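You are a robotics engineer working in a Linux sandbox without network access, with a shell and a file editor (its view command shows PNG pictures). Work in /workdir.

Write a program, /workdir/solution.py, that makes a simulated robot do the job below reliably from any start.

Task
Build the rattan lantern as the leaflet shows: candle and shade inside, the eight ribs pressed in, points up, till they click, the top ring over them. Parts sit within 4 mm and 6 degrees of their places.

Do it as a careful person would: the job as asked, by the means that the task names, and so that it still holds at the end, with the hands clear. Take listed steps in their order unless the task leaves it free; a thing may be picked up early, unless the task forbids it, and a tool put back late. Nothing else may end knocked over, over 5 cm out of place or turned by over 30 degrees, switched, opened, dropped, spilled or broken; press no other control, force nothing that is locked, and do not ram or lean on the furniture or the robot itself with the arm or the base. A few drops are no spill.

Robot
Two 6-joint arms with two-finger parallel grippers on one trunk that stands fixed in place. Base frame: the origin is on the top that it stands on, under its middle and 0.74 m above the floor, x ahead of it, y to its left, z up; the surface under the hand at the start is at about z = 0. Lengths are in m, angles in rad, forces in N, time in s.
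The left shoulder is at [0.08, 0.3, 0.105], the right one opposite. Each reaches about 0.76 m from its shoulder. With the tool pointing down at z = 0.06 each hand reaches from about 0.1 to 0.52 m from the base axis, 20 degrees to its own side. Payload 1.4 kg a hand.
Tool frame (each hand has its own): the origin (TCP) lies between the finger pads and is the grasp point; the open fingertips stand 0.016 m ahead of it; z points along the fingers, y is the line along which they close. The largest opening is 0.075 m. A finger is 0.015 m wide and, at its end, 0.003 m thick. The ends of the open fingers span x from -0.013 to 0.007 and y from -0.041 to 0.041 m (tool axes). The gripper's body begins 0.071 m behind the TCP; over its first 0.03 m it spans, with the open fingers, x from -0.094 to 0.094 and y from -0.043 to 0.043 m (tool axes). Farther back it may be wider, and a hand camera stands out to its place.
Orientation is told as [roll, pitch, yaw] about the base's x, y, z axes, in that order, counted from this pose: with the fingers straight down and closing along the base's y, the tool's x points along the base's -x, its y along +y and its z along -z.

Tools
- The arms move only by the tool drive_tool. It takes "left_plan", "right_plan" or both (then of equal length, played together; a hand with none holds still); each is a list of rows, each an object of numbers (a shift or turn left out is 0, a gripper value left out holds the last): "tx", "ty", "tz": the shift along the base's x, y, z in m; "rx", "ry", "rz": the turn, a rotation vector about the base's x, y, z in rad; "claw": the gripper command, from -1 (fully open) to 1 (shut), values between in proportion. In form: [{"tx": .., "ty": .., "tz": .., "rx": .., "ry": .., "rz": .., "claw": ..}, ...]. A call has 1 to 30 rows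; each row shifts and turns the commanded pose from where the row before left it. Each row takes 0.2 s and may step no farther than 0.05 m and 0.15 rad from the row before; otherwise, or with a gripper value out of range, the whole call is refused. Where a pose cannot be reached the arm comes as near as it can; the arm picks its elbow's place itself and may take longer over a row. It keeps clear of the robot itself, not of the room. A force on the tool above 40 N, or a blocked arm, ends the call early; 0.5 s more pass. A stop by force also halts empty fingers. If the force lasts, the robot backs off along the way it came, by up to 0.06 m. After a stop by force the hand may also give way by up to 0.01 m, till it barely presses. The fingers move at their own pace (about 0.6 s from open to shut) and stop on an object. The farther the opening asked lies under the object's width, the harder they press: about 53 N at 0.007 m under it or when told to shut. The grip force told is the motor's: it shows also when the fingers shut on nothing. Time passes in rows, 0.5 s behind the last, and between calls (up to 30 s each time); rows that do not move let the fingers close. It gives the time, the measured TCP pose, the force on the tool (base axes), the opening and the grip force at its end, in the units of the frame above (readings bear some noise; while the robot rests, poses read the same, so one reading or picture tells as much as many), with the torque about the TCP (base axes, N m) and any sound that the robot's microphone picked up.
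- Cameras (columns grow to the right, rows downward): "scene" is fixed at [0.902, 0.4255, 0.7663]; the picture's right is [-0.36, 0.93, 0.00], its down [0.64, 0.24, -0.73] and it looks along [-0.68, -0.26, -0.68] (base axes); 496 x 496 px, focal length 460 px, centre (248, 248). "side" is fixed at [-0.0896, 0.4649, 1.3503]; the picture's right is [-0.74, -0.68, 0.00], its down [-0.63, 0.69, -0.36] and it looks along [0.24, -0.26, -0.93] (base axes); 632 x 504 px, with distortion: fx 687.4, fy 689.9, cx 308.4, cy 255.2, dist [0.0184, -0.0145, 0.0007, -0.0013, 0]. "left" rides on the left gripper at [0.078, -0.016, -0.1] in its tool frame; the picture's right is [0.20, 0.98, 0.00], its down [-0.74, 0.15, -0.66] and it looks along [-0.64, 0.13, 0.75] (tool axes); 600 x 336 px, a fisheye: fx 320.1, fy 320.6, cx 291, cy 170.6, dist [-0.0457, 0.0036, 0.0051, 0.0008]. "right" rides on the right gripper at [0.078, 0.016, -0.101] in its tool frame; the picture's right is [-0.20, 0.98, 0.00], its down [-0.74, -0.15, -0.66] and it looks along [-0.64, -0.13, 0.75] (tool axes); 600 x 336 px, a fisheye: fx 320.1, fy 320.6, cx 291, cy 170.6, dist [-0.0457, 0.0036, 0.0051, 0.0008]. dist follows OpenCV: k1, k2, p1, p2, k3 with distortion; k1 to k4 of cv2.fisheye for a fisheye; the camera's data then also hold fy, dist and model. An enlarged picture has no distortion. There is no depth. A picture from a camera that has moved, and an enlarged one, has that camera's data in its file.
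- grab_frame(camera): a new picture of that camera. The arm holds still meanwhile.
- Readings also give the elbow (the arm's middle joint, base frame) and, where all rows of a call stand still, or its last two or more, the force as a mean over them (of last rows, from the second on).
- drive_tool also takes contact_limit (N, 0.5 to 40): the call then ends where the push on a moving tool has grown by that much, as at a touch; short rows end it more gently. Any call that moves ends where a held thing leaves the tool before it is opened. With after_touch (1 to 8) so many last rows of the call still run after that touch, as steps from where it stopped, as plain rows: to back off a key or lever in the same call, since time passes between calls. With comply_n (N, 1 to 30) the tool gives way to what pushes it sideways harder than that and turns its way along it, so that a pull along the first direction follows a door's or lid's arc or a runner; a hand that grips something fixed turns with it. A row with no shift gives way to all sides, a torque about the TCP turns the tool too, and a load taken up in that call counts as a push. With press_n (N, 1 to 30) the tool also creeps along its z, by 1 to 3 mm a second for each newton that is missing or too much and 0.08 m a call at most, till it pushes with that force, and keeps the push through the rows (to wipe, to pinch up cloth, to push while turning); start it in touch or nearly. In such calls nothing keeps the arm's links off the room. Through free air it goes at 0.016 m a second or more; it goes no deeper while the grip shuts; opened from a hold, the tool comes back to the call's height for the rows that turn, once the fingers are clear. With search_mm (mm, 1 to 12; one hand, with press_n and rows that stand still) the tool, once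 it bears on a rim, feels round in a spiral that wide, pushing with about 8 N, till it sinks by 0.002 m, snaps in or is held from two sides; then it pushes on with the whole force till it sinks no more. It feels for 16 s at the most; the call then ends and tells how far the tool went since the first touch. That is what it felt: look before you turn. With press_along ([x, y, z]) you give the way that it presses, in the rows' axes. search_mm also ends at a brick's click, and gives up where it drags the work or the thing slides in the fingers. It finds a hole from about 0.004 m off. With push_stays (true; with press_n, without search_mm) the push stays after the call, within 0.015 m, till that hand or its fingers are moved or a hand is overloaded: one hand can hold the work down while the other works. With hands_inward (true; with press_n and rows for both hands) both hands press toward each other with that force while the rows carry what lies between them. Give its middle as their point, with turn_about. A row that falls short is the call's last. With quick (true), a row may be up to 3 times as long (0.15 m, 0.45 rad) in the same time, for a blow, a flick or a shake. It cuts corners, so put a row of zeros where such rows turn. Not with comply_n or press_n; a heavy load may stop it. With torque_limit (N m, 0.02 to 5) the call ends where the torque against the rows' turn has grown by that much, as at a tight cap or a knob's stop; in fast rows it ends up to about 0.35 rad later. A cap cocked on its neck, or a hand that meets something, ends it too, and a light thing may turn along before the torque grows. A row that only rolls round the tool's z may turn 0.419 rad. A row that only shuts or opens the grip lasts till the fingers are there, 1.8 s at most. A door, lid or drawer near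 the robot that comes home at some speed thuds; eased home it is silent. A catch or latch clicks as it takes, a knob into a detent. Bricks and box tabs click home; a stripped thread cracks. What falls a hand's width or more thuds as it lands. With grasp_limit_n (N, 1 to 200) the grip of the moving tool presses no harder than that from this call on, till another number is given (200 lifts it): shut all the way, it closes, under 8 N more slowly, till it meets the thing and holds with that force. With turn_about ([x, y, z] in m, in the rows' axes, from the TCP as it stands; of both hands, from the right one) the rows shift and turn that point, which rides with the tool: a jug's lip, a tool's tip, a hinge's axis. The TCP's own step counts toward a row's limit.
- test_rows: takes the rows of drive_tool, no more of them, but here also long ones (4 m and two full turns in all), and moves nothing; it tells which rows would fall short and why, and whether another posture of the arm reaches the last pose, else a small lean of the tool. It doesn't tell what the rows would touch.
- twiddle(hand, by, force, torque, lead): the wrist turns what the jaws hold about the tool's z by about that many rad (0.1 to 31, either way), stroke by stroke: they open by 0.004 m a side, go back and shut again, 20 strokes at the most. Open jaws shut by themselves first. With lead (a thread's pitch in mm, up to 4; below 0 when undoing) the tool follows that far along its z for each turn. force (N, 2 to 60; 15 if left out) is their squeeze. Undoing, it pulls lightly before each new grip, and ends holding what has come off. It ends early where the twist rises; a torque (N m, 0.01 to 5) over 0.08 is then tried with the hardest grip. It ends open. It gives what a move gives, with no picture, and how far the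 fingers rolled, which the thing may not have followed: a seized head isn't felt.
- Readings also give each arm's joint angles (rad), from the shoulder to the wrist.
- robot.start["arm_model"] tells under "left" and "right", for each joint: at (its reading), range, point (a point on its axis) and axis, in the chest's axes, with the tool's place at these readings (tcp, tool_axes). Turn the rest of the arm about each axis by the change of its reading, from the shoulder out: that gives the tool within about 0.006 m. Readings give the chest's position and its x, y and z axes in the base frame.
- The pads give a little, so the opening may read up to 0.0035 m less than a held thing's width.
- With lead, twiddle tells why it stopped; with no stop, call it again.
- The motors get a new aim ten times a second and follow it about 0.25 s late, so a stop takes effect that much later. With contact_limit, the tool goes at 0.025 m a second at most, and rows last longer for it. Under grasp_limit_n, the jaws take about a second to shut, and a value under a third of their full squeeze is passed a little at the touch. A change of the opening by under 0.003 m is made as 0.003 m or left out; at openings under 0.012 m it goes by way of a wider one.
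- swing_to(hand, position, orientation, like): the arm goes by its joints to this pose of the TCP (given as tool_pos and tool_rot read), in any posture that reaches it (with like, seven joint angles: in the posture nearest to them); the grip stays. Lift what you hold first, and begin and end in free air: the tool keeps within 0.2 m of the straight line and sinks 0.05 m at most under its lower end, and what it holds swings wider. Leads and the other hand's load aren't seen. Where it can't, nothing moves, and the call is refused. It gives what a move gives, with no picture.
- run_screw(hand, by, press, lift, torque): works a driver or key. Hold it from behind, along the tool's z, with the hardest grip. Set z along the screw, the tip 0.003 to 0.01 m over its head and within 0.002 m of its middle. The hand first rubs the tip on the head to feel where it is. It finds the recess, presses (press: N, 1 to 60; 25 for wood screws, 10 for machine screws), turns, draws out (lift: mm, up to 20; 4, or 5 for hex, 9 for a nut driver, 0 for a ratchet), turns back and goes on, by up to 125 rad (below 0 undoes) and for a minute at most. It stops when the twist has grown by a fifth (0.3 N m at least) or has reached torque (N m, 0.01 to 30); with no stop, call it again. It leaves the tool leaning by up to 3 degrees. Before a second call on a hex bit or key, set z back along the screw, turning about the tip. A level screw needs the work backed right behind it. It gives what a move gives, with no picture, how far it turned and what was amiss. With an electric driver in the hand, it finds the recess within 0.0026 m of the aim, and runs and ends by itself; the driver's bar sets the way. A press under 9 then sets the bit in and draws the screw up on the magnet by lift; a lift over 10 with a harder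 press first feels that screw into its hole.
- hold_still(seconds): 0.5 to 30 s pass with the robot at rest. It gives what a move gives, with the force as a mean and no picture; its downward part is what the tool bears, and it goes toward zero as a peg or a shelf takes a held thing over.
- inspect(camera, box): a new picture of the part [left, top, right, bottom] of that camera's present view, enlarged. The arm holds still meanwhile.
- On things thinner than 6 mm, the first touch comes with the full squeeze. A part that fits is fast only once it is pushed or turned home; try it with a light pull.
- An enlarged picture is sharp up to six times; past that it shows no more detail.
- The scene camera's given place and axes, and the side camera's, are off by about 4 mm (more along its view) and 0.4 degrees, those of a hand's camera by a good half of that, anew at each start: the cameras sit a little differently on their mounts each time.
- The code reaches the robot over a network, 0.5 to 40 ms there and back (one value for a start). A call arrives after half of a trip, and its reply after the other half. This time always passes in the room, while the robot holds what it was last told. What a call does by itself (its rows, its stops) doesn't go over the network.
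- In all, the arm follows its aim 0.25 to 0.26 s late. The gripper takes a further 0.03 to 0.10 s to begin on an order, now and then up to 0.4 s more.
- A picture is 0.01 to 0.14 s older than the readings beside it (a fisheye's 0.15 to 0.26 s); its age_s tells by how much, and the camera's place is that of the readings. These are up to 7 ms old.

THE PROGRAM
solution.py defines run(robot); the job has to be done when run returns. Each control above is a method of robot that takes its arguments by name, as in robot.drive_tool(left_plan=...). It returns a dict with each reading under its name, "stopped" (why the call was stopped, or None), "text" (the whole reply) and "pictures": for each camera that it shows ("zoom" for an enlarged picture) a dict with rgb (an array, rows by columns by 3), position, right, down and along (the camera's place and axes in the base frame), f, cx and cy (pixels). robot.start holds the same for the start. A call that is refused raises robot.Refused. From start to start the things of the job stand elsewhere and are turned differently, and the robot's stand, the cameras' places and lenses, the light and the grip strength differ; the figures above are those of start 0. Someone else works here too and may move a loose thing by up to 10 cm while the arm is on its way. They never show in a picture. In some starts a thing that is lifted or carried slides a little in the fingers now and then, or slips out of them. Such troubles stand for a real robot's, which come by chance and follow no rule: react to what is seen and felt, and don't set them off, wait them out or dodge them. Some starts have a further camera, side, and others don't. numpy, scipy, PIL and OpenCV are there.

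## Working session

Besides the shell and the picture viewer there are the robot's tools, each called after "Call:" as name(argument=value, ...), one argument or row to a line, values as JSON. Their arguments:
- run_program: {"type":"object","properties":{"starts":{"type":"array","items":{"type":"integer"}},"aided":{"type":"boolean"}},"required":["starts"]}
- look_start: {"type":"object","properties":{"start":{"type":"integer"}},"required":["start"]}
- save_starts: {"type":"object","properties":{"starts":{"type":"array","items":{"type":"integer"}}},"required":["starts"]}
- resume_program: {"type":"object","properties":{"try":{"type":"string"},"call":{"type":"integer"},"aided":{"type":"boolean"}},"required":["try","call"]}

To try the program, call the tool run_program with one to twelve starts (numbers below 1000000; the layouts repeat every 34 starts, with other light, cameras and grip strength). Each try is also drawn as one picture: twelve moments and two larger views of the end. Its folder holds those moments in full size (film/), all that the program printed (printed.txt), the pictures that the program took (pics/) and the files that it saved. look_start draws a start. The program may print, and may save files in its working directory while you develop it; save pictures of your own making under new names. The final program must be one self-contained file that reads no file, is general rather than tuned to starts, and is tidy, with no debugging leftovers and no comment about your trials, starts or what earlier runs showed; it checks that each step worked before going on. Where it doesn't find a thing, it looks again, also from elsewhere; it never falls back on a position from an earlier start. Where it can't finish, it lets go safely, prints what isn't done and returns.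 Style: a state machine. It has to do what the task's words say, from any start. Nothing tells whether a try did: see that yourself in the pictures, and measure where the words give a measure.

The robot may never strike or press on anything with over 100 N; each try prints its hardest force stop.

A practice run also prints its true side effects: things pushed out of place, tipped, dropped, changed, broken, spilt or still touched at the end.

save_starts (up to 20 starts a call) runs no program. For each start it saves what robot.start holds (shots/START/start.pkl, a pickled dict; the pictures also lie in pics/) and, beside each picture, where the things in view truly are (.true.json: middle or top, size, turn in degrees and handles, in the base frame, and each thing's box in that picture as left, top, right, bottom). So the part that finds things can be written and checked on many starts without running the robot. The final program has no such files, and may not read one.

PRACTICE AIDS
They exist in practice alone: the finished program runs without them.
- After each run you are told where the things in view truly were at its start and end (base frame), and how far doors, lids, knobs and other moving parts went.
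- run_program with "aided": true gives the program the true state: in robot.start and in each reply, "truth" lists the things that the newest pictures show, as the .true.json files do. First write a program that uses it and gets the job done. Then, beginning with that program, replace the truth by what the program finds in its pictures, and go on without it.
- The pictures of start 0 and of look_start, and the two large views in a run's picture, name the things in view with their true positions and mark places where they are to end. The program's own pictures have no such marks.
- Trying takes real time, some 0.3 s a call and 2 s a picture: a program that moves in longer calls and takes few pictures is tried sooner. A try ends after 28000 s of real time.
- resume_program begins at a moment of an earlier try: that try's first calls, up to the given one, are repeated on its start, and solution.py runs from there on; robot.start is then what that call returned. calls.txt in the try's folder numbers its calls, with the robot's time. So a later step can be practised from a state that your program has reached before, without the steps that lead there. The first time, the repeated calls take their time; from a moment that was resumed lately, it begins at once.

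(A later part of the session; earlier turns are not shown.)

Call:
run_program(
  starts=[6801,6803,6805,6808,6809,6812,6815,6818,6819,6826,6829,6830],
)

```text
start 6801: the program ran to its end; ended at 747 s after 725 calls; force stops 0; side effects: none; picture: runs/055_start6801/film.png
truly, at the start (base frame, m): battery candle middle [0.138, 0.184, 0.022], turned -89.0 degrees; woven shade middle [0.244, 0.495, 0.062], turned 10.0 degrees; top ring middle [0.395, 0.345, 0.017], turned -90.0 degrees; cane rib middle [0.285, -0.04, 0.084], turned -90.0 degrees; cane rib middle [0.285, -0.095, 0.084], turned -90.0 degrees; cane rib middle [0.285, -0.15, 0.084], turned -90.0 degrees; cane rib middle [0.285, -0.205, 0.084], turned -90.0 degrees; cane rib middle [0.37, -0.04, 0.084], turned -90.0 degrees; cane rib middle [0.37, -0.095, 0.084], turned -90.0 degrees; cane rib middle [0.37, -0.15, 0.084], turned -90.0 degrees; cane rib middle [0.37, -0.205, 0.084], turned -90.0 degrees; lantern base middle [0.32, 0.15, 0.024], turned -90.0 degrees; lantern work board middle [0.34, 0.15, 0.018], turned -90.0 degrees; leaflet middle [0.595, 0.138, 0.133], turned -90.0 degrees; teal work t-shirt middle [0.466, 0.698, 0.046], its own corners (two of the hem, then the upper outer ends) [[0.509, 0.797, 0.002], [0.49, 0.765, 0.002], [0.426, 0.795, 0.031], [0.44, 0.794, 0.004]], the middle of its top edge [0.445, 0.64, 0.079], 12% lying open
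truly, at the end (base frame, m): battery candle middle [0.323, 0.151, 0.069], turned -158.0 degrees; woven shade middle [0.323, 0.151, 0.084], turned -62.0 degrees; top ring middle [0.323, 0.15, 0.144], turned -135.0 degrees; cane rib middle [0.362, 0.109, 0.092], turned -71.0 degrees; cane rib middle [0.265, 0.151, 0.092], turned -30.0 degrees; cane rib middle [0.321, 0.093, 0.092], turned -100.0 degrees; cane rib middle [0.281, 0.11, 0.092], turned -40.0 degrees; cane rib middle [0.379, 0.149, 0.092], turned -37.0 degrees; cane rib middle [0.363, 0.19, 0.092], turned -71.0 degrees; cane rib middle [0.323, 0.207, 0.092], turned -19.0 degrees; cane rib middle [0.282, 0.191, 0.092], turned -9.0 degrees; lantern base middle [0.322, 0.15, 0.024], turned -91.0 degrees; lantern work board middle [0.34, 0.15, 0.018], turned -90.0 degrees; teal work t-shirt middle [0.466, 0.698, 0.046], its own corners (two of the hem, then the upper outer ends) [[0.509, 0.797, 0.002], [0.49, 0.765, 0.002], [0.426, 0.795, 0.031], [0.44, 0.794, 0.004]], the middle of its top edge [0.445, 0.64, 0.079], 12% lying open
All parts are in their places; 8 of 8 ribs were heard to click.

start 6803: the program ran to its end; ended at 820 s after 800 calls; force stops 0; side effects: none; picture: runs/055_start6803/film.png
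truly, at the start (base frame, m): battery candle middle [0.262, 0.383, 0.047], turned 55.0 degrees; woven shade middle [0.28, 0.586, 0.058], turned 90.0 degrees; top ring middle [0.395, 0.345, 0.017], turned -90.0 degrees; cane rib middle [0.285, -0.04, 0.084], turned -90.0 degrees; cane rib middle [0.285, -0.095, 0.084], turned -90.0 degrees; cane rib middle [0.285, -0.15, 0.084], turned -90.0 degrees; cane rib middle [0.285, -0.205, 0.084], turned -90.0 degrees; cane rib middle [0.37, -0.04, 0.084], turned -90.0 degrees; cane rib middle [0.37, -0.095, 0.084], turned -90.0 degrees; cane rib middle [0.37, -0.15, 0.084], turned -90.0 degrees; cane rib middle [0.37, -0.205, 0.084], turned -90.0 degrees; lantern base middle [0.32, 0.15, 0.024], turned -90.0 degrees; lantern work board middle [0.34, 0.15, 0.018], turned -90.0 degrees; leaflet middle [0.599, 0.068, 0.133], turned -90.0 degrees; teal work t-shirt middle [0.466, 0.698, 0.046], its own corners (two of the hem, then the upper outer ends) [[0.509, 0.797, 0.002], [0.49, 0.765, 0.002], [0.426, 0.795, 0.031], [0.44, 0.794, 0.004]], the middle of its top edge [0.445, 0.64, 0.079], 12% lying open
truly, at the end (base frame, m): battery candle middle [0.322, 0.149, 0.069], turned -24.0 degrees; woven shade middle [0.322, 0.149, 0.084], turned 17.0 degrees; top ring middle [0.32, 0.15, 0.144], turned -134.0 degrees; cane rib middle [0.362, 0.11, 0.092], turned -69.0 degrees; cane rib middle [0.264, 0.148, 0.092], turned -28.0 degrees; cane rib middle [0.322, 0.092, 0.092], turned -90.0 degrees; cane rib middle [0.281, 0.108, 0.092], turned -46.0 degrees; cane rib middle [0.377, 0.15, 0.092], turned -36.0 degrees; cane rib middle [0.279, 0.189, 0.092], turned -19.0 degrees; cane rib middle [0.319, 0.206, 0.092], turned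 -18.0 degrees; cane rib middle [0.36, 0.19, 0.092], turned -49.0 degrees; lantern base middle [0.321, 0.149, 0.024], turned -89.0 degrees; lantern work board middle [0.34, 0.15, 0.018], turned -90.0 degrees; teal work t-shirt middle [0.466, 0.698, 0.046], its own corners (two of the hem, then the upper outer ends) [[0.509, 0.797, 0.002], [0.49, 0.765, 0.002], [0.426, 0.795, 0.031], [0.44, 0.794, 0.004]], the middle of its top edge [0.445, 0.64, 0.079], 12% lying open
All parts are in their places; 8 of 8 ribs were heard to click.

start 6805: the program ran to its end; ended at 6043 s after 3855 calls; force stops 0; side effects: ln foot tipped; picture: runs/055_start6805/film.png
truly, at the start (base frame, m): battery candle middle [0.212, 0.418, 0.047], turned -60.0 degrees; woven shade middle [0.31, 0.485, 0.062], turned -90.0 degrees; top ring middle [0.395, 0.345, 0.017], turned -90.0 degrees; cane rib middle [0.285, -0.04, 0.084], turned -90.0 degrees; cane rib middle [0.285, -0.095, 0.084], turned -90.0 degrees; cane rib middle [0.285, -0.15, 0.084], turned -90.0 degrees; cane rib middle [0.285, -0.205, 0.084], turned -90.0 degrees; cane rib middle [0.37, -0.04, 0.084], turned -90.0 degrees; cane rib middle [0.37, -0.095, 0.084], turned -90.0 degrees; cane rib middle [0.37, -0.15, 0.084], turned -90.0 degrees; cane rib middle [0.37, -0.205, 0.084], turned -90.0 degrees; lantern base middle [0.32, 0.15, 0.024], turned -90.0 degrees; lantern work board middle [0.34, 0.15, 0.018], turned -90.0 degrees; leaflet middle [0.627, 0.208, 0.133], turned -91.0 degrees; teal work t-shirt middle [0.466, 0.698, 0.046], its own corners (two of the hem, then the upper outer ends) [[0.509, 0.797, 0.002], [0.49, 0.765, 0.002], [0.426, 0.795, 0.031], [0.44, 0.794, 0.004]],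 the middle of its top edge [0.445, 0.64, 0.079], 12% lying open
truly, at the end (base frame, m): battery candle middle [0.061, 0.038, 0.022], turned 41.0 degrees; woven shade middle [0.291, 0.086, 0.069], turned -132.0 degrees; top ring middle [0.435, 0.342, 0.017], turned -89.0 degrees; cane rib middle [0.307, 0.123, 0.111], turned 87.0 degrees; cane rib middle [0.28, 0.093, 0.128], turned -146.0 degrees; cane rib middle [0.267, 0.052, 0.032], turned 79.0 degrees; cane rib middle [0.257, 0.06, 0.111], turned -153.0 degrees; cane rib middle [0.279, 0.073, 0.019], turned 69.0 degrees; cane rib middle [0.317, 0.115, 0.032], turned 154.0 degrees; cane rib middle [0.585, -0.174, 0.006], turned -8.0 degrees; cane rib middle [0.338, 0.202, 0.015], turned -113.0 degrees; lantern base middle [0.34, 0.046, 0.083], turned -138.0 degrees; lantern work board middle [0.385, 0.146, 0.018], turned -89.0 degrees; teal work t-shirt middle [0.466, 0.698, 0.046], its own corners (two of the hem, then the upper outer ends) [[0.509, 0.797, 0.002], [0.49, 0.765, 0.002], [0.426, 0.795, 0.031], [0.44, 0.794, 0.004]], the middle of its top edge [0.445, 0.64, 0.079], 12% lying open
carry: the right arm stopped in row 6 (right hand): the held thing left the tool; the commanded pose is now the measured one
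approach: the rib is not where it was seen
survey: no loose rib is in sight
survey: no loose rib is in sight
survey: no loose rib is in sight
approach: the rib is not where it was seen
survey: no loose rib is in sight
survey: no loose rib is in sight
survey: no loose rib is in sight
align: the rib in the hand is not made out
The rib is laid down, to be taken anew.
A rib's click is missing.
A rib's click is missing.
approach: the rib is not where it was seen
choose: no arm can take the rib as it seems to lie
approach: the rib is not where it was seen
approach: the rib is not where it was seen
approach: the rib is not where it was seen
choose: no arm can take the rib as it seems to lie
choose: no arm can take the rib as it seems to lie
approach: the rib is not where it was seen
choose: no arm can take the rib as it seems to lie
grasp: the rib is not in the fingers
survey: no loose rib is in sight
Not done: rib, rib, rib, ring

start 6808: the program ran to its end; ended at 826 s after 785 calls; force stops 0; side effects: none; picture: runs/055_start6808/film.png
truly, at the start (base frame, m): battery candle middle [0.133, 0.441, 0.022], turned 89.0 degrees; woven shade middle [0.31, 0.485, 0.062], turned -90.0 degrees; top ring middle [0.368, 0.326, 0.017], turned 171.0 degrees; cane rib middle [0.285, -0.04, 0.084], turned -90.0 degrees; cane rib middle [0.285, -0.095, 0.084], turned -90.0 degrees; cane rib middle [0.285, -0.15, 0.084], turned -90.0 degrees; cane rib middle [0.285, -0.205, 0.084], turned -90.0 degrees; cane rib middle [0.37, -0.04, 0.084], turned -90.0 degrees; cane rib middle [0.37, -0.095, 0.084], turned -90.0 degrees; cane rib middle [0.37, -0.15, 0.084], turned -90.0 degrees; cane rib middle [0.37, -0.205, 0.084], turned -90.0 degrees; lantern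 base middle [0.32, 0.15, 0.024], turned -90.0 degrees; lantern work board middle [0.34, 0.15, 0.018], turned -90.0 degrees; leaflet middle [0.613, 0.094, 0.133], turned -92.0 degrees; teal work t-shirt middle [0.466, 0.698, 0.046], its own corners (two of the hem, then the upper outer ends) [[0.509, 0.797, 0.002], [0.49, 0.765, 0.002], [0.426, 0.795, 0.031], [0.44, 0.794, 0.004]], the middle of its top edge [0.445, 0.64, 0.079], 12% lying open
truly, at the end (base frame, m): battery candle middle [0.323, 0.15, 0.069], turned -102.0 degrees; woven shade middle [0.323, 0.152, 0.084], turned -162.0 degrees; top ring middle [0.323, 0.15, 0.144], turned 135.0 degrees; cane rib middle [0.379, 0.15, 0.092], turned -30.0 degrees; cane rib middle [0.265, 0.15, 0.092], turned -30.0 degrees; cane rib middle [0.322, 0.093, 0.092], turned -100.0 degrees; cane rib middle [0.282, 0.11, 0.092], turned -40.0 degrees; cane rib middle [0.362, 0.11, 0.092], turned -76.0 degrees; cane rib middle [0.362, 0.19, 0.092], turned -72.0 degrees; cane rib middle [0.322, 0.207, 0.092], turned -19.0 degrees; cane rib middle [0.282, 0.19, 0.092], turned -9.0 degrees; lantern base middle [0.322, 0.15, 0.024], turned -90.0 degrees; lantern work board middle [0.34, 0.15, 0.018], turned -90.0 degrees; teal work t-shirt middle [0.466, 0.698, 0.046], its own corners (two of the hem, then the upper outer ends) [[0.509, 0.797, 0.002], [0.49, 0.765, 0.002], [0.426, 0.795, 0.031], [0.44, 0.794, 0.004]], the middle of its top edge [0.445, 0.64, 0.079], 12% lying open
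approach: the candle is not where it was seen
The candle is laid down, to be taken anew.
All parts are in their places; 8 of 8 ribs were heard to click.

start 6809: the program ran to its end; ended at 780 s after 750 calls; force stops 0; side effects: none; picture: runs/055_start6809/film.png
truly, at the start (base frame, m): battery candle middle [0.196, 0.243, 0.047], turned 158.0 degrees; woven shade middle [0.304, 0.5, 0.062], turned 165.0 degrees; top ring middle [0.395, 0.345, 0.017], turned -90.0 degrees; cane rib middle [0.285, -0.04, 0.084], turned -90.0 degrees; cane rib middle [0.285, -0.095, 0.084], turned -90.0 degrees; cane rib middle [0.285, -0.15, 0.084], turned -90.0 degrees; cane rib middle [0.285, -0.205, 0.084], turned -90.0 degrees; cane rib middle [0.37, -0.04, 0.084], turned -90.0 degrees; cane rib middle [0.37, -0.095, 0.084], turned -90.0 degrees; cane rib middle [0.37, -0.15, 0.084], turned -90.0 degrees; cane rib middle [0.37, -0.205, 0.084], turned -90.0 degrees; lantern base middle [0.32, 0.15, 0.024], turned -90.0 degrees; lantern work board middle [0.34, 0.15, 0.018], turned -90.0 degrees; leaflet middle [0.602, 0.188, 0.133], turned -90.0 degrees; teal work t-shirt middle [0.466, 0.698, 0.046], its own corners (two of the hem, then the upper outer ends) [[0.509, 0.797, 0.002], [0.49, 0.765, 0.002], [0.426, 0.795, 0.031], [0.44, 0.794, 0.004]], the middle of its top edge [0.445, 0.64, 0.079], 12% lying open
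truly, at the end (base frame, m): battery candle middle [0.323, 0.15, 0.069], turned 139.0 degrees; woven shade middle [0.324, 0.151, 0.084], turned 99.0 degrees; top ring middle [0.323, 0.15, 0.144], turned -134.0 degrees; cane rib middle [0.363, 0.11, 0.092], turned -71.0 degrees; cane rib middle [0.265, 0.149, 0.092], turned -30.0 degrees; cane rib middle [0.323, 0.093, 0.092], turned -101.0 degrees; cane rib middle [0.282, 0.109, 0.092], turned -40.0 degrees; cane rib middle [0.379, 0.151, 0.092], turned -35.0 degrees; cane rib middle [0.281, 0.19, 0.092], turned -21.0 degrees; cane rib middle [0.321, 0.207, 0.092], turned -17.0 degrees; cane rib middle [0.362, 0.191, 0.092], turned -57.0 degrees; lantern base middle [0.322, 0.15, 0.024], turned -89.0 degrees; lantern work board middle [0.34, 0.15, 0.018], turned -90.0 degrees; teal work t-shirt middle [0.466, 0.698, 0.046], its own corners (two of the hem, then the upper outer ends) [[0.509, 0.797, 0.002], [0.49, 0.765, 0.002], [0.426, 0.795, 0.031], [0.44, 0.794, 0.004]], the middle of its top edge [0.445, 0.64, 0.079], 12% lying open; leaflet middle [0.602, 0.188, 0.133], turned -90.0 degrees
All parts are in their places; 8 of 8 ribs were heard to click.

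start 6812: the program ran to its end; ended at 787 s after 758 calls; force stops 0; side effects: none; picture: runs/055_start6812/film.png
truly, at the start (base frame, m): battery candle middle [0.159, -0.01, 0.038], turned 82.0 degrees; woven shade middle [0.21, 0.191, 0.062], turned -20.0 degrees; top ring middle [0.365, 0.117, 0.017], turned -97.0 degrees; cane rib middle [0.285, -0.34, 0.084], turned -90.0 degrees; cane rib middle [0.285, -0.395, 0.084], turned -90.0 degrees; cane rib middle [0.285, -0.45, 0.084], turned -90.0 degrees; cane rib middle [0.285, -0.505, 0.084], turned -90.0 degrees; cane rib middle [0.37, -0.34, 0.084], turned -90.0 degrees; cane rib middle [0.37, -0.395, 0.084], turned -90.0 degrees; cane rib middle [0.37, -0.45, 0.084], turned -90.0 degrees; cane rib middle [0.37, -0.505, 0.084], turned -90.0 degrees; teal work t-shirt middle [0.466, 0.398, 0.046], its own corners (two of the hem, then the upper outer ends) [[0.509, 0.497, 0.002], [0.49, 0.465, 0.002], [0.426, 0.495, 0.031], [0.44, 0.494, 0.004]], the middle of its top edge [0.445, 0.34, 0.079], 12% lying open; lantern work board middle [0.34, -0.15, 0.018], turned -90.0 degrees; lantern base middle [0.32, -0.15, 0.024], turned -90.0 degrees
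truly, at the end (base frame, m): battery candle middle [0.323, -0.15, 0.069], turned 92.0 degrees; woven shade middle [0.324, -0.149, 0.084], turned -61.0 degrees; top ring middle [0.321, -0.15, 0.144], turned -89.0 degrees; cane rib middle [0.362, -0.109, 0.092], turned -17.0 degrees; cane rib middle [0.265, -0.151, 0.092], turned -52.0 degrees; cane rib middle [0.321, -0.093, 0.092], turned 30.0 degrees; cane rib middle [0.282, -0.191, 0.092], turned -139.0 degrees; cane rib middle [0.363, -0.19, 0.092], turned -110.0 degrees; cane rib middle [0.323, -0.207, 0.092], turned -69.0 degrees; cane rib middle [0.281, -0.11, 0.092], turned 20.0 degrees; cane rib middle [0.379, -0.149, 0.092], turned -79.0 degrees; teal work t-shirt middle [0.466, 0.398, 0.046], its own corners (two of the hem, then the upper outer ends) [[0.509, 0.497, 0.002], [0.49, 0.465, 0.002], [0.426, 0.495, 0.031], [0.44, 0.494, 0.004]], the middle of its top edge [0.445, 0.34, 0.079], 12% lying open; lantern work board middle [0.34, -0.15, 0.018], turned -90.0 degrees; lantern base middle [0.322, -0.15, 0.024], turned -89.0 degrees
carry: the right arm stopped in row 16 (right hand): the held thing left the tool; the commanded pose is now the measured one
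All parts are in their places; 8 of 8 ribs were heard to click.

start 6815: the program ran to its end; ended at 793 s after 728 calls; force stops 0; side effects: none; picture: runs/055_start6815/film.png
truly, at the start (base frame, m): battery candle middle [0.16, 0.252, 0.038], turned 25.0 degrees; woven shade middle [0.222, 0.476, 0.062], turned -24.0 degrees; top ring middle [0.395, 0.345, 0.017], turned -90.0 degrees; cane rib middle [0.285, -0.04, 0.084], turned -90.0 degrees; cane rib middle [0.285, -0.095, 0.084], turned -90.0 degrees; cane rib middle [0.285, -0.15, 0.084], turned -90.0 degrees; cane rib middle [0.285, -0.205, 0.084], turned -90.0 degrees; cane rib middle [0.37, -0.04, 0.084], turned -90.0 degrees; cane rib middle [0.37, -0.095, 0.084], turned -90.0 degrees; cane rib middle [0.37, -0.15, 0.084], turned -90.0 degrees; cane rib middle [0.37, -0.205, 0.084], turned -90.0 degrees; lantern base middle [0.32, 0.15, 0.024], turned -90.0 degrees; lantern work board middle [0.34, 0.15, 0.018], turned -90.0 degrees; leaflet middle [0.607, 0.093, 0.133], turned -88.0 degrees; teal work t-shirt middle [0.466, 0.698, 0.046], its own corners (two of the hem, then the upper outer ends) [[0.509, 0.797, 0.002], [0.49, 0.765, 0.002], [0.426, 0.795, 0.031], [0.44, 0.794, 0.004]], the middle of its top edge [0.445, 0.64, 0.079], 12% lying open; small brown carton left bottom flap middle [0.145, 0.385, -0.212], turned to 0.0 degrees (shut 90.0, open 0.0)
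truly, at the end (base frame, m): battery candle middle [0.322, 0.15, 0.069], turned -24.0 degrees; woven shade middle [0.323, 0.151, 0.084], turned -121.0 degrees; top ring middle [0.321, 0.149, 0.144], turned -135.0 degrees; cane rib middle [0.378, 0.15, 0.092], turned -32.0 degrees; cane rib middle [0.361, 0.11, 0.092], turned -71.0 degrees; cane rib middle [0.321, 0.093, 0.092], turned -102.0 degrees; cane rib middle [0.281, 0.11, 0.092], turned -40.0 degrees; cane rib middle [0.264, 0.15, 0.092], turned -39.0 degrees; cane rib middle [0.281, 0.19, 0.092], turned -22.0 degrees; cane rib middle [0.362, 0.19, 0.092], turned -72.0 degrees; cane rib middle [0.321, 0.207, 0.092], turned -14.0 degrees; lantern base middle [0.321, 0.15, 0.024], turned -90.0 degrees; lantern work board middle [0.34, 0.15, 0.018], turned -90.0 degrees; teal work t-shirt middle [0.466, 0.698, 0.046], its own corners (two of the hem, then the upper outer ends) [[0.509, 0.797, 0.002], [0.49, 0.765, 0.002], [0.426, 0.795, 0.031], [0.44, 0.794, 0.004]], the middle of its top edge [0.445, 0.64, 0.079], 12% lying open
truly, parts that move: small brown carton left bottom flap turns from 90 (shut) to 0 (open) degrees: 0 at the start, 0 to 0 on the way, 0 at the end; small brown carton back bottom flap turns from 90 (shut) to 0 (open) degrees: 0 at the start, 0 to 0 on the way, 0 at the end; small brown carton right bottom flap turns from 90 (shut) to 0 (open) degrees: -0 at the start, -0 to -0 on the way, -0 at the end; small brown carton front bottom flap turns from 90 (shut) to 0 (open) degrees: 0 at the start, 0 to 0 on the way, 0 at the end
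All parts are in their places; 8 of 8 ribs were heard to click.

start 6818: the program ran to its end; ended at 763 s after 748 calls; force stops 0; side effects: none; picture: runs/055_start6818/film.png
truly, at the start (base frame, m): battery candle middle [0.161, 0.235, 0.038], turned 81.0 degrees; woven shade middle [0.267, 0.58, 0.059], turned -143.0 degrees; top ring middle [0.395, 0.345, 0.017], turned -90.0 degrees; cane rib middle [0.285, -0.04, 0.084], turned -90.0 degrees; cane rib middle [0.285, -0.095, 0.084], turned -90.0 degrees; cane rib middle [0.285, -0.15, 0.084], turned -90.0 degrees; cane rib middle [0.285, -0.205, 0.084], turned -90.0 degrees; cane rib middle [0.37, -0.04, 0.084], turned -90.0 degrees; cane rib middle [0.37, -0.095, 0.084], turned -90.0 degrees; cane rib middle [0.37, -0.15, 0.084], turned -90.0 degrees; cane rib middle [0.37, -0.205, 0.084], turned -90.0 degrees; lantern base middle [0.32, 0.15, 0.024], turned -90.0 degrees; lantern work board middle [0.34, 0.15, 0.018], turned -90.0 degrees; leaflet middle [0.62, 0.138, 0.133], turned -94.0 degrees; teal work t-shirt middle [0.466, 0.698, 0.046], its own corners (two of the hem, then the upper outer ends) [[0.509, 0.797, 0.002], [0.49, 0.765, 0.002], [0.426, 0.795, 0.031], [0.44, 0.794, 0.004]], the middle of its top edge [0.445, 0.64, 0.079], 12% lying open
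truly, at the end (base frame, m): battery candle middle [0.322, 0.151, 0.069], turned 42.0 degrees; woven shade middle [0.323, 0.15, 0.084], turned 131.0 degrees; top ring middle [0.323, 0.15, 0.144], turned -135.0 degrees; cane rib middle [0.282, 0.11, 0.092], turned -109.0 degrees; cane rib middle [0.362, 0.11, 0.092], turned -70.0 degrees; cane rib middle [0.265, 0.15, 0.092], turned -33.0 degrees; cane rib middle [0.322, 0.093, 0.092], turned 0.0 degrees; cane rib middle [0.379, 0.15, 0.092], turned -35.0 degrees; cane rib middle [0.282, 0.19, 0.092], turned -30.0 degrees; cane rib middle [0.362, 0.19, 0.092], turned -72.0 degrees; cane rib middle [0.322, 0.207, 0.092], turned -17.0 degrees; lantern base middle [0.322, 0.15, 0.024], turned -90.0 degrees; lantern work board middle [0.34, 0.15, 0.018], turned -90.0 degrees; teal work t-shirt middle [0.466, 0.698, 0.046], its own corners (two of the hem, then the upper outer ends) [[0.509, 0.797, 0.002], [0.49, 0.765, 0.002], [0.426, 0.795, 0.031], [0.44, 0.794, 0.004]], the middle of its top edge [0.445, 0.64, 0.079], 12% lying open
All parts are in their places; 8 of 8 ribs were heard to click.

start 6819: the program ran to its end; ended at 740 s after 680 calls; force stops 0; side effects: none; picture: runs/055_start6819/film.png
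truly, at the start (base frame, m): battery candle middle [0.238, 0.347, 0.047], turned -76.0 degrees; woven shade middle [0.244, 0.466, 0.062], turned 71.0 degrees; top ring middle [0.395, 0.295, 0.017], turned -90.0 degrees; cane rib middle [0.285, -0.09, 0.084], turned -90.0 degrees; cane rib middle [0.285, -0.145, 0.084], turned -90.0 degrees; cane rib middle [0.285, -0.2, 0.084], turned -90.0 degrees; cane rib middle [0.281, -0.261, 0.084], turned -87.0 degrees; cane rib middle [0.37, -0.09, 0.084], turned -90.0 degrees; cane rib middle [0.37, -0.145, 0.084], turned -90.0 degrees; cane rib middle [0.37, -0.2, 0.084], turned -90.0 degrees; cane rib middle [0.37, -0.255, 0.084], turned -90.0 degrees; lantern base middle [0.32, 0.1, 0.024], turned -90.0 degrees; lantern work board middle [0.34, 0.1, 0.018], turned -90.0 degrees; leaflet middle [0.604, 0.084, 0.133], turned -92.0 degrees; teal work t-shirt middle [0.466, 0.648, 0.046], its own corners (two of the hem, then the upper outer ends) [[0.509, 0.747, 0.002], [0.49, 0.715, 0.002], [0.426, 0.745, 0.031], [0.44, 0.744, 0.004]], the middle of its top edge [0.445, 0.59, 0.079], 12% lying open; small brown carton left bottom flap middle [0.145, 0.335, -0.212], turned to 0.0 degrees (shut 90.0, open 0.0)
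truly, at the end (base frame, m): battery candle middle [0.321, 0.099, 0.069], turned -165.0 degrees; woven shade middle [0.322, 0.098, 0.084], turned -22.0 degrees; top ring middle [0.321, 0.099, 0.144], turned -134.0 degrees; cane rib middle [0.279, 0.139, 0.092], turned -71.0 degrees; cane rib middle [0.377, 0.1, 0.092], turned -29.0 degrees; cane rib middle [0.321, 0.042, 0.092], turned -77.0 degrees; cane rib middle [0.281, 0.058, 0.092], turned -27.0 degrees; cane rib middle [0.319, 0.156, 0.092], turned -31.0 degrees; cane rib middle [0.361, 0.06, 0.092], turned -69.0 degrees; cane rib middle [0.263, 0.098, 0.092], turned -99.0 degrees; cane rib middle [0.36, 0.14, 0.092], turned -50.0 degrees; teal work t-shirt middle [0.466, 0.648, 0.046], its own corners (two of the hem, then the upper outer ends) [[0.509, 0.747, 0.002], [0.49, 0.715, 0.002], [0.426, 0.745, 0.031], [0.44, 0.744, 0.004]], the middle of its top edge [0.445, 0.59, 0.079], 12% lying open; lantern base middle [0.32, 0.099, 0.024], turned -89.0 degrees
truly, parts that move: small brown carton left bottom flap turns from 90 (shut) to 0 (open) degrees: 0 at the start, 0 to 0 on the way, 0 at the end; small brown carton back bottom flap turns from 90 (shut) to 0 (open) degrees: 0 at the start, 0 to 0 on the way, 0 at the end; small brown carton right bottom flap turns from 90 (shut) to 0 (open) degrees: -0 at the start, -0 to -0 on the way, -0 at the end; small brown carton front bottom flap turns from 90 (shut) to 0 (open) degrees: 0 at the start, 0 to 0 on the way, 0 at the end
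All parts are in their places; 8 of 8 ribs were heard to click.

start 6826: the program ran to its end; ended at 760 s after 743 calls; force stops 0; side effects: none; picture: runs/055_start6826/film.png
truly, at the start (base frame, m): battery candle middle [0.201, 0.37, 0.047], turned -73.0 degrees; woven shade middle [0.201, 0.554, 0.062], turned -142.0 degrees; top ring middle [0.335, 0.319, 0.017], turned -179.0 degrees; cane rib middle [0.235, -0.04, 0.084], turned -90.0 degrees; cane rib middle [0.235, -0.095, 0.084], turned -90.0 degrees; cane rib middle [0.235, -0.15, 0.084], turned -90.0 degrees; cane rib middle [0.235, -0.205, 0.084], turned -90.0 degrees; cane rib middle [0.32, -0.04, 0.084], turned -90.0 degrees; cane rib middle [0.32, -0.095, 0.084], turned -90.0 degrees; cane rib middle [0.32, -0.15, 0.084], turned -90.0 degrees; cane rib middle [0.32, -0.205, 0.084], turned -90.0 degrees; lantern base middle [0.27, 0.15, 0.024], turned -90.0 degrees; lantern work board middle [0.29, 0.15, 0.018], turned -90.0 degrees; leaflet middle [0.587, 0.127, 0.133], turned -90.0 degrees; teal work t-shirt middle [0.416, 0.698, 0.046], its own corners (two of the hem, then the upper outer ends) [[0.459, 0.797, 0.002], [0.44, 0.765, 0.002], [0.376, 0.795, 0.031], [0.39, 0.794, 0.004]], the middle of its top edge [0.395, 0.64, 0.079], 12% lying open
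truly, at the end (base frame, m): battery candle middle [0.271, 0.15, 0.069], turned -173.0 degrees; woven shade middle [0.272, 0.149, 0.084], turned 107.0 degrees; top ring middle [0.272, 0.15, 0.144], turned 136.0 degrees; cane rib middle [0.328, 0.15, 0.092], turned -30.0 degrees; cane rib middle [0.312, 0.109, 0.092], turned -59.0 degrees; cane rib middle [0.272, 0.092, 0.092], turned -90.0 degrees; cane rib middle [0.214, 0.149, 0.092], turned -29.0 degrees; cane rib middle [0.23, 0.189, 0.092], turned -21.0 degrees; cane rib middle [0.311, 0.19, 0.092], turned -82.0 degrees; cane rib middle [0.271, 0.206, 0.092], turned -16.0 degrees; cane rib middle [0.231, 0.109, 0.092], turned -50.0 degrees; lantern base middle [0.271, 0.149, 0.024], turned -90.0 degrees; teal work t-shirt middle [0.416, 0.698, 0.046], its own corners (two of the hem, then the upper outer ends) [[0.459, 0.797, 0.002], [0.44, 0.765, 0.002], [0.376, 0.795, 0.031], [0.39, 0.794, 0.004]], the middle of its top edge [0.395, 0.64, 0.079], 12% lying open; lantern work board middle [0.29, 0.15, 0.018], turned -90.0 degrees
All parts are in their places; 8 of 8 ribs were heard to click.

start 6829: the program ran to its end; ended at 775 s after 733 calls; force stops 0; side effects: none; picture: runs/055_start6829/film.png
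truly, at the start (base frame, m): battery candle middle [0.165, 0.227, 0.042], turned -140.0 degrees; woven shade middle [0.207, 0.362, 0.062], turned -121.0 degrees; top ring middle [0.394, 0.29, 0.017], turned -178.0 degrees; cane rib middle [0.285, -0.14, 0.084], turned -90.0 degrees; cane rib middle [0.285, -0.195, 0.084], turned -90.0 degrees; cane rib middle [0.279, -0.257, 0.083], turned -34.0 degrees; cane rib middle [0.292, -0.312, 0.083], turned -102.0 degrees; cane rib middle [0.37, -0.14, 0.084], turned -90.0 degrees; cane rib middle [0.37, -0.195, 0.084], turned -90.0 degrees; cane rib middle [0.37, -0.25, 0.084], turned -90.0 degrees; cane rib middle [0.37, -0.305, 0.084], turned -90.0 degrees; lantern base middle [0.32, 0.05, 0.024], turned -90.0 degrees; teal work t-shirt middle [0.466, 0.598, 0.046], its own corners (two of the hem, then the upper outer ends) [[0.509, 0.697, 0.002], [0.49, 0.665, 0.002], [0.426, 0.695, 0.031], [0.44, 0.694, 0.004]], the middle of its top edge [0.445, 0.54, 0.079], 12% lying open; lantern work board middle [0.34, 0.05, 0.018], turned -90.0 degrees; leaflet middle [0.603, -0.007, 0.133], turned -92.0 degrees
truly, at the end (base frame, m): battery candle middle [0.322, 0.049, 0.069], turned -91.0 degrees; woven shade middle [0.322, 0.049, 0.084], turned 149.0 degrees; top ring middle [0.32, 0.049, 0.144], turned 135.0 degrees; cane rib middle [0.28, 0.089, 0.092], turned -71.0 degrees; cane rib middle [0.361, 0.009, 0.092], turned -59.0 degrees; cane rib middle [0.321, -0.008, 0.092], turned -13.0 degrees; cane rib middle [0.281, 0.008, 0.092], turned -25.0 degrees; cane rib middle [0.378, 0.05, 0.092], turned -31.0 degrees; cane rib middle [0.32, 0.106, 0.092], turned -16.0 degrees; cane rib middle [0.264, 0.049, 0.092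], turned -89.0 degrees; cane rib middle [0.361, 0.09, 0.092], turned -38.0 degrees; teal work t-shirt middle [0.466, 0.598, 0.046], its own corners (two of the hem, then the upper outer ends) [[0.509, 0.697, 0.002], [0.49, 0.665, 0.002], [0.426, 0.695, 0.031], [0.44, 0.694, 0.004]], the middle of its top edge [0.445, 0.54, 0.079], 12% lying open
All parts are in their places; 8 of 8 ribs were heard to click.

start 6830: the program ran to its end; ended at 764 s after 748 calls; force stops 0; side effects: none; picture: runs/055_start6830/film.png
truly, at the start (base frame, m): battery candle middle [0.202, 0.362, 0.047], turned 70.0 degrees; woven shade middle [0.254, 0.573, 0.06], turned 3.0 degrees; top ring middle [0.386, 0.346, 0.017], turned -90.0 degrees; cane rib middle [0.285, -0.04, 0.084], turned -90.0 degrees; cane rib middle [0.285, -0.095, 0.084], turned -90.0 degrees; cane rib middle [0.285, -0.15, 0.084], turned -90.0 degrees; cane rib middle [0.285, -0.205, 0.084], turned -90.0 degrees; cane rib middle [0.37, -0.04, 0.084], turned -90.0 degrees; cane rib middle [0.37, -0.095, 0.084], turned -90.0 degrees; cane rib middle [0.37, -0.15, 0.084], turned -90.0 degrees; cane rib middle [0.37, -0.205, 0.084], turned -90.0 degrees; lantern base middle [0.32, 0.15, 0.024], turned -90.0 degrees; lantern work board middle [0.34, 0.15, 0.018], turned -90.0 degrees; leaflet middle [0.603, 0.093, 0.133], turned -92.0 degrees; teal work t-shirt middle [0.466, 0.698, 0.046], its own corners (two of the hem, then the upper outer ends) [[0.509, 0.797, 0.002], [0.49, 0.765, 0.002], [0.426, 0.795, 0.031], [0.44, 0.794, 0.004]], the middle of its top edge [0.445, 0.64, 0.079], 12% lying open
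truly, at the end (base frame, m): battery candle middle [0.322, 0.151, 0.069], turned -20.0 degrees; woven shade middle [0.323, 0.151, 0.084], turned -87.0 degrees; top ring middle [0.32, 0.15, 0.144], turned -136.0 degrees; cane rib middle [0.361, 0.109, 0.092], turned -73.0 degrees; cane rib middle [0.321, 0.093, 0.092], turned -111.0 degrees; cane rib middle [0.264, 0.151, 0.092], turned -31.0 degrees; cane rib middle [0.281, 0.11, 0.092], turned -41.0 degrees; cane rib middle [0.378, 0.15, 0.092], turned -35.0 degrees; cane rib middle [0.362, 0.19, 0.092], turned -73.0 degrees; cane rib middle [0.322, 0.207, 0.092], turned -14.0 degrees; cane rib middle [0.281, 0.191, 0.092], turned -9.0 degrees; lantern base middle [0.321, 0.15, 0.024], turned -91.0 degrees; lantern work board middle [0.34, 0.15, 0.018], turned -90.0 degrees; teal work t-shirt middle [0.466, 0.698, 0.046], its own corners (two of the hem, then the upper outer ends) [[0.509, 0.797, 0.002], [0.49, 0.765, 0.002], [0.426, 0.795, 0.031], [0.44, 0.794, 0.004]], the middle of its top edge [0.445, 0.64, 0.079], 12% lying open
All parts are in their places; 8 of 8 ribs were heard to click.
```

```bash
cd /workdir; md5sum solution.py; ls runs/055_start6805 | head; cat runs/055_start6805/printed.txt | head -100; wc -l src/*.py
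```

```text
71e6657d0a8d20a8ec67e9e18277adf0  solution.py
calls.txt
film
film.png
pics
printed.txt
solution.py
carry: the right arm stopped in row 6 (right hand): the held thing left the tool; the commanded pose is now the measured one
approach: the rib is not where it was seen
survey: no loose rib is in sight
survey: no loose rib is in sight
survey: no loose rib is in sight
approach: the rib is not where it was seen
survey: no loose rib is in sight
survey: no loose rib is in sight
survey: no loose rib is in sight
align: the rib in the hand is not made out
The rib is laid down, to be taken anew.
A rib's click is missing.
A rib's click is missing.
approach: the rib is not where it was seen
choose: no arm can take the rib as it seems to lie
approach: the rib is not where it was seen
approach: the rib is not where it was seen
approach: the rib is not where it was seen
choose: no arm can take the rib as it seems to lie
choose: no arm can take the rib as it seems to lie
approach: the rib is not where it was seen
choose: no arm can take the rib as it seems to lie
grasp: the rib is not in the fingers
survey: no loose rib is in sight
Not done: rib, rib, rib, ring
   148 src/a_geom.py
    77 src/b1_space.py
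   350 src/b_view.py
   155 src/b_wkit.py
   131 src/b_xfind.py
   192 src/c_arm.py
   379 src/d_rig.py
   367 src/e_plan.py
   307 src/f_sight.py
   395 src/g_job.py
  2501 total
```

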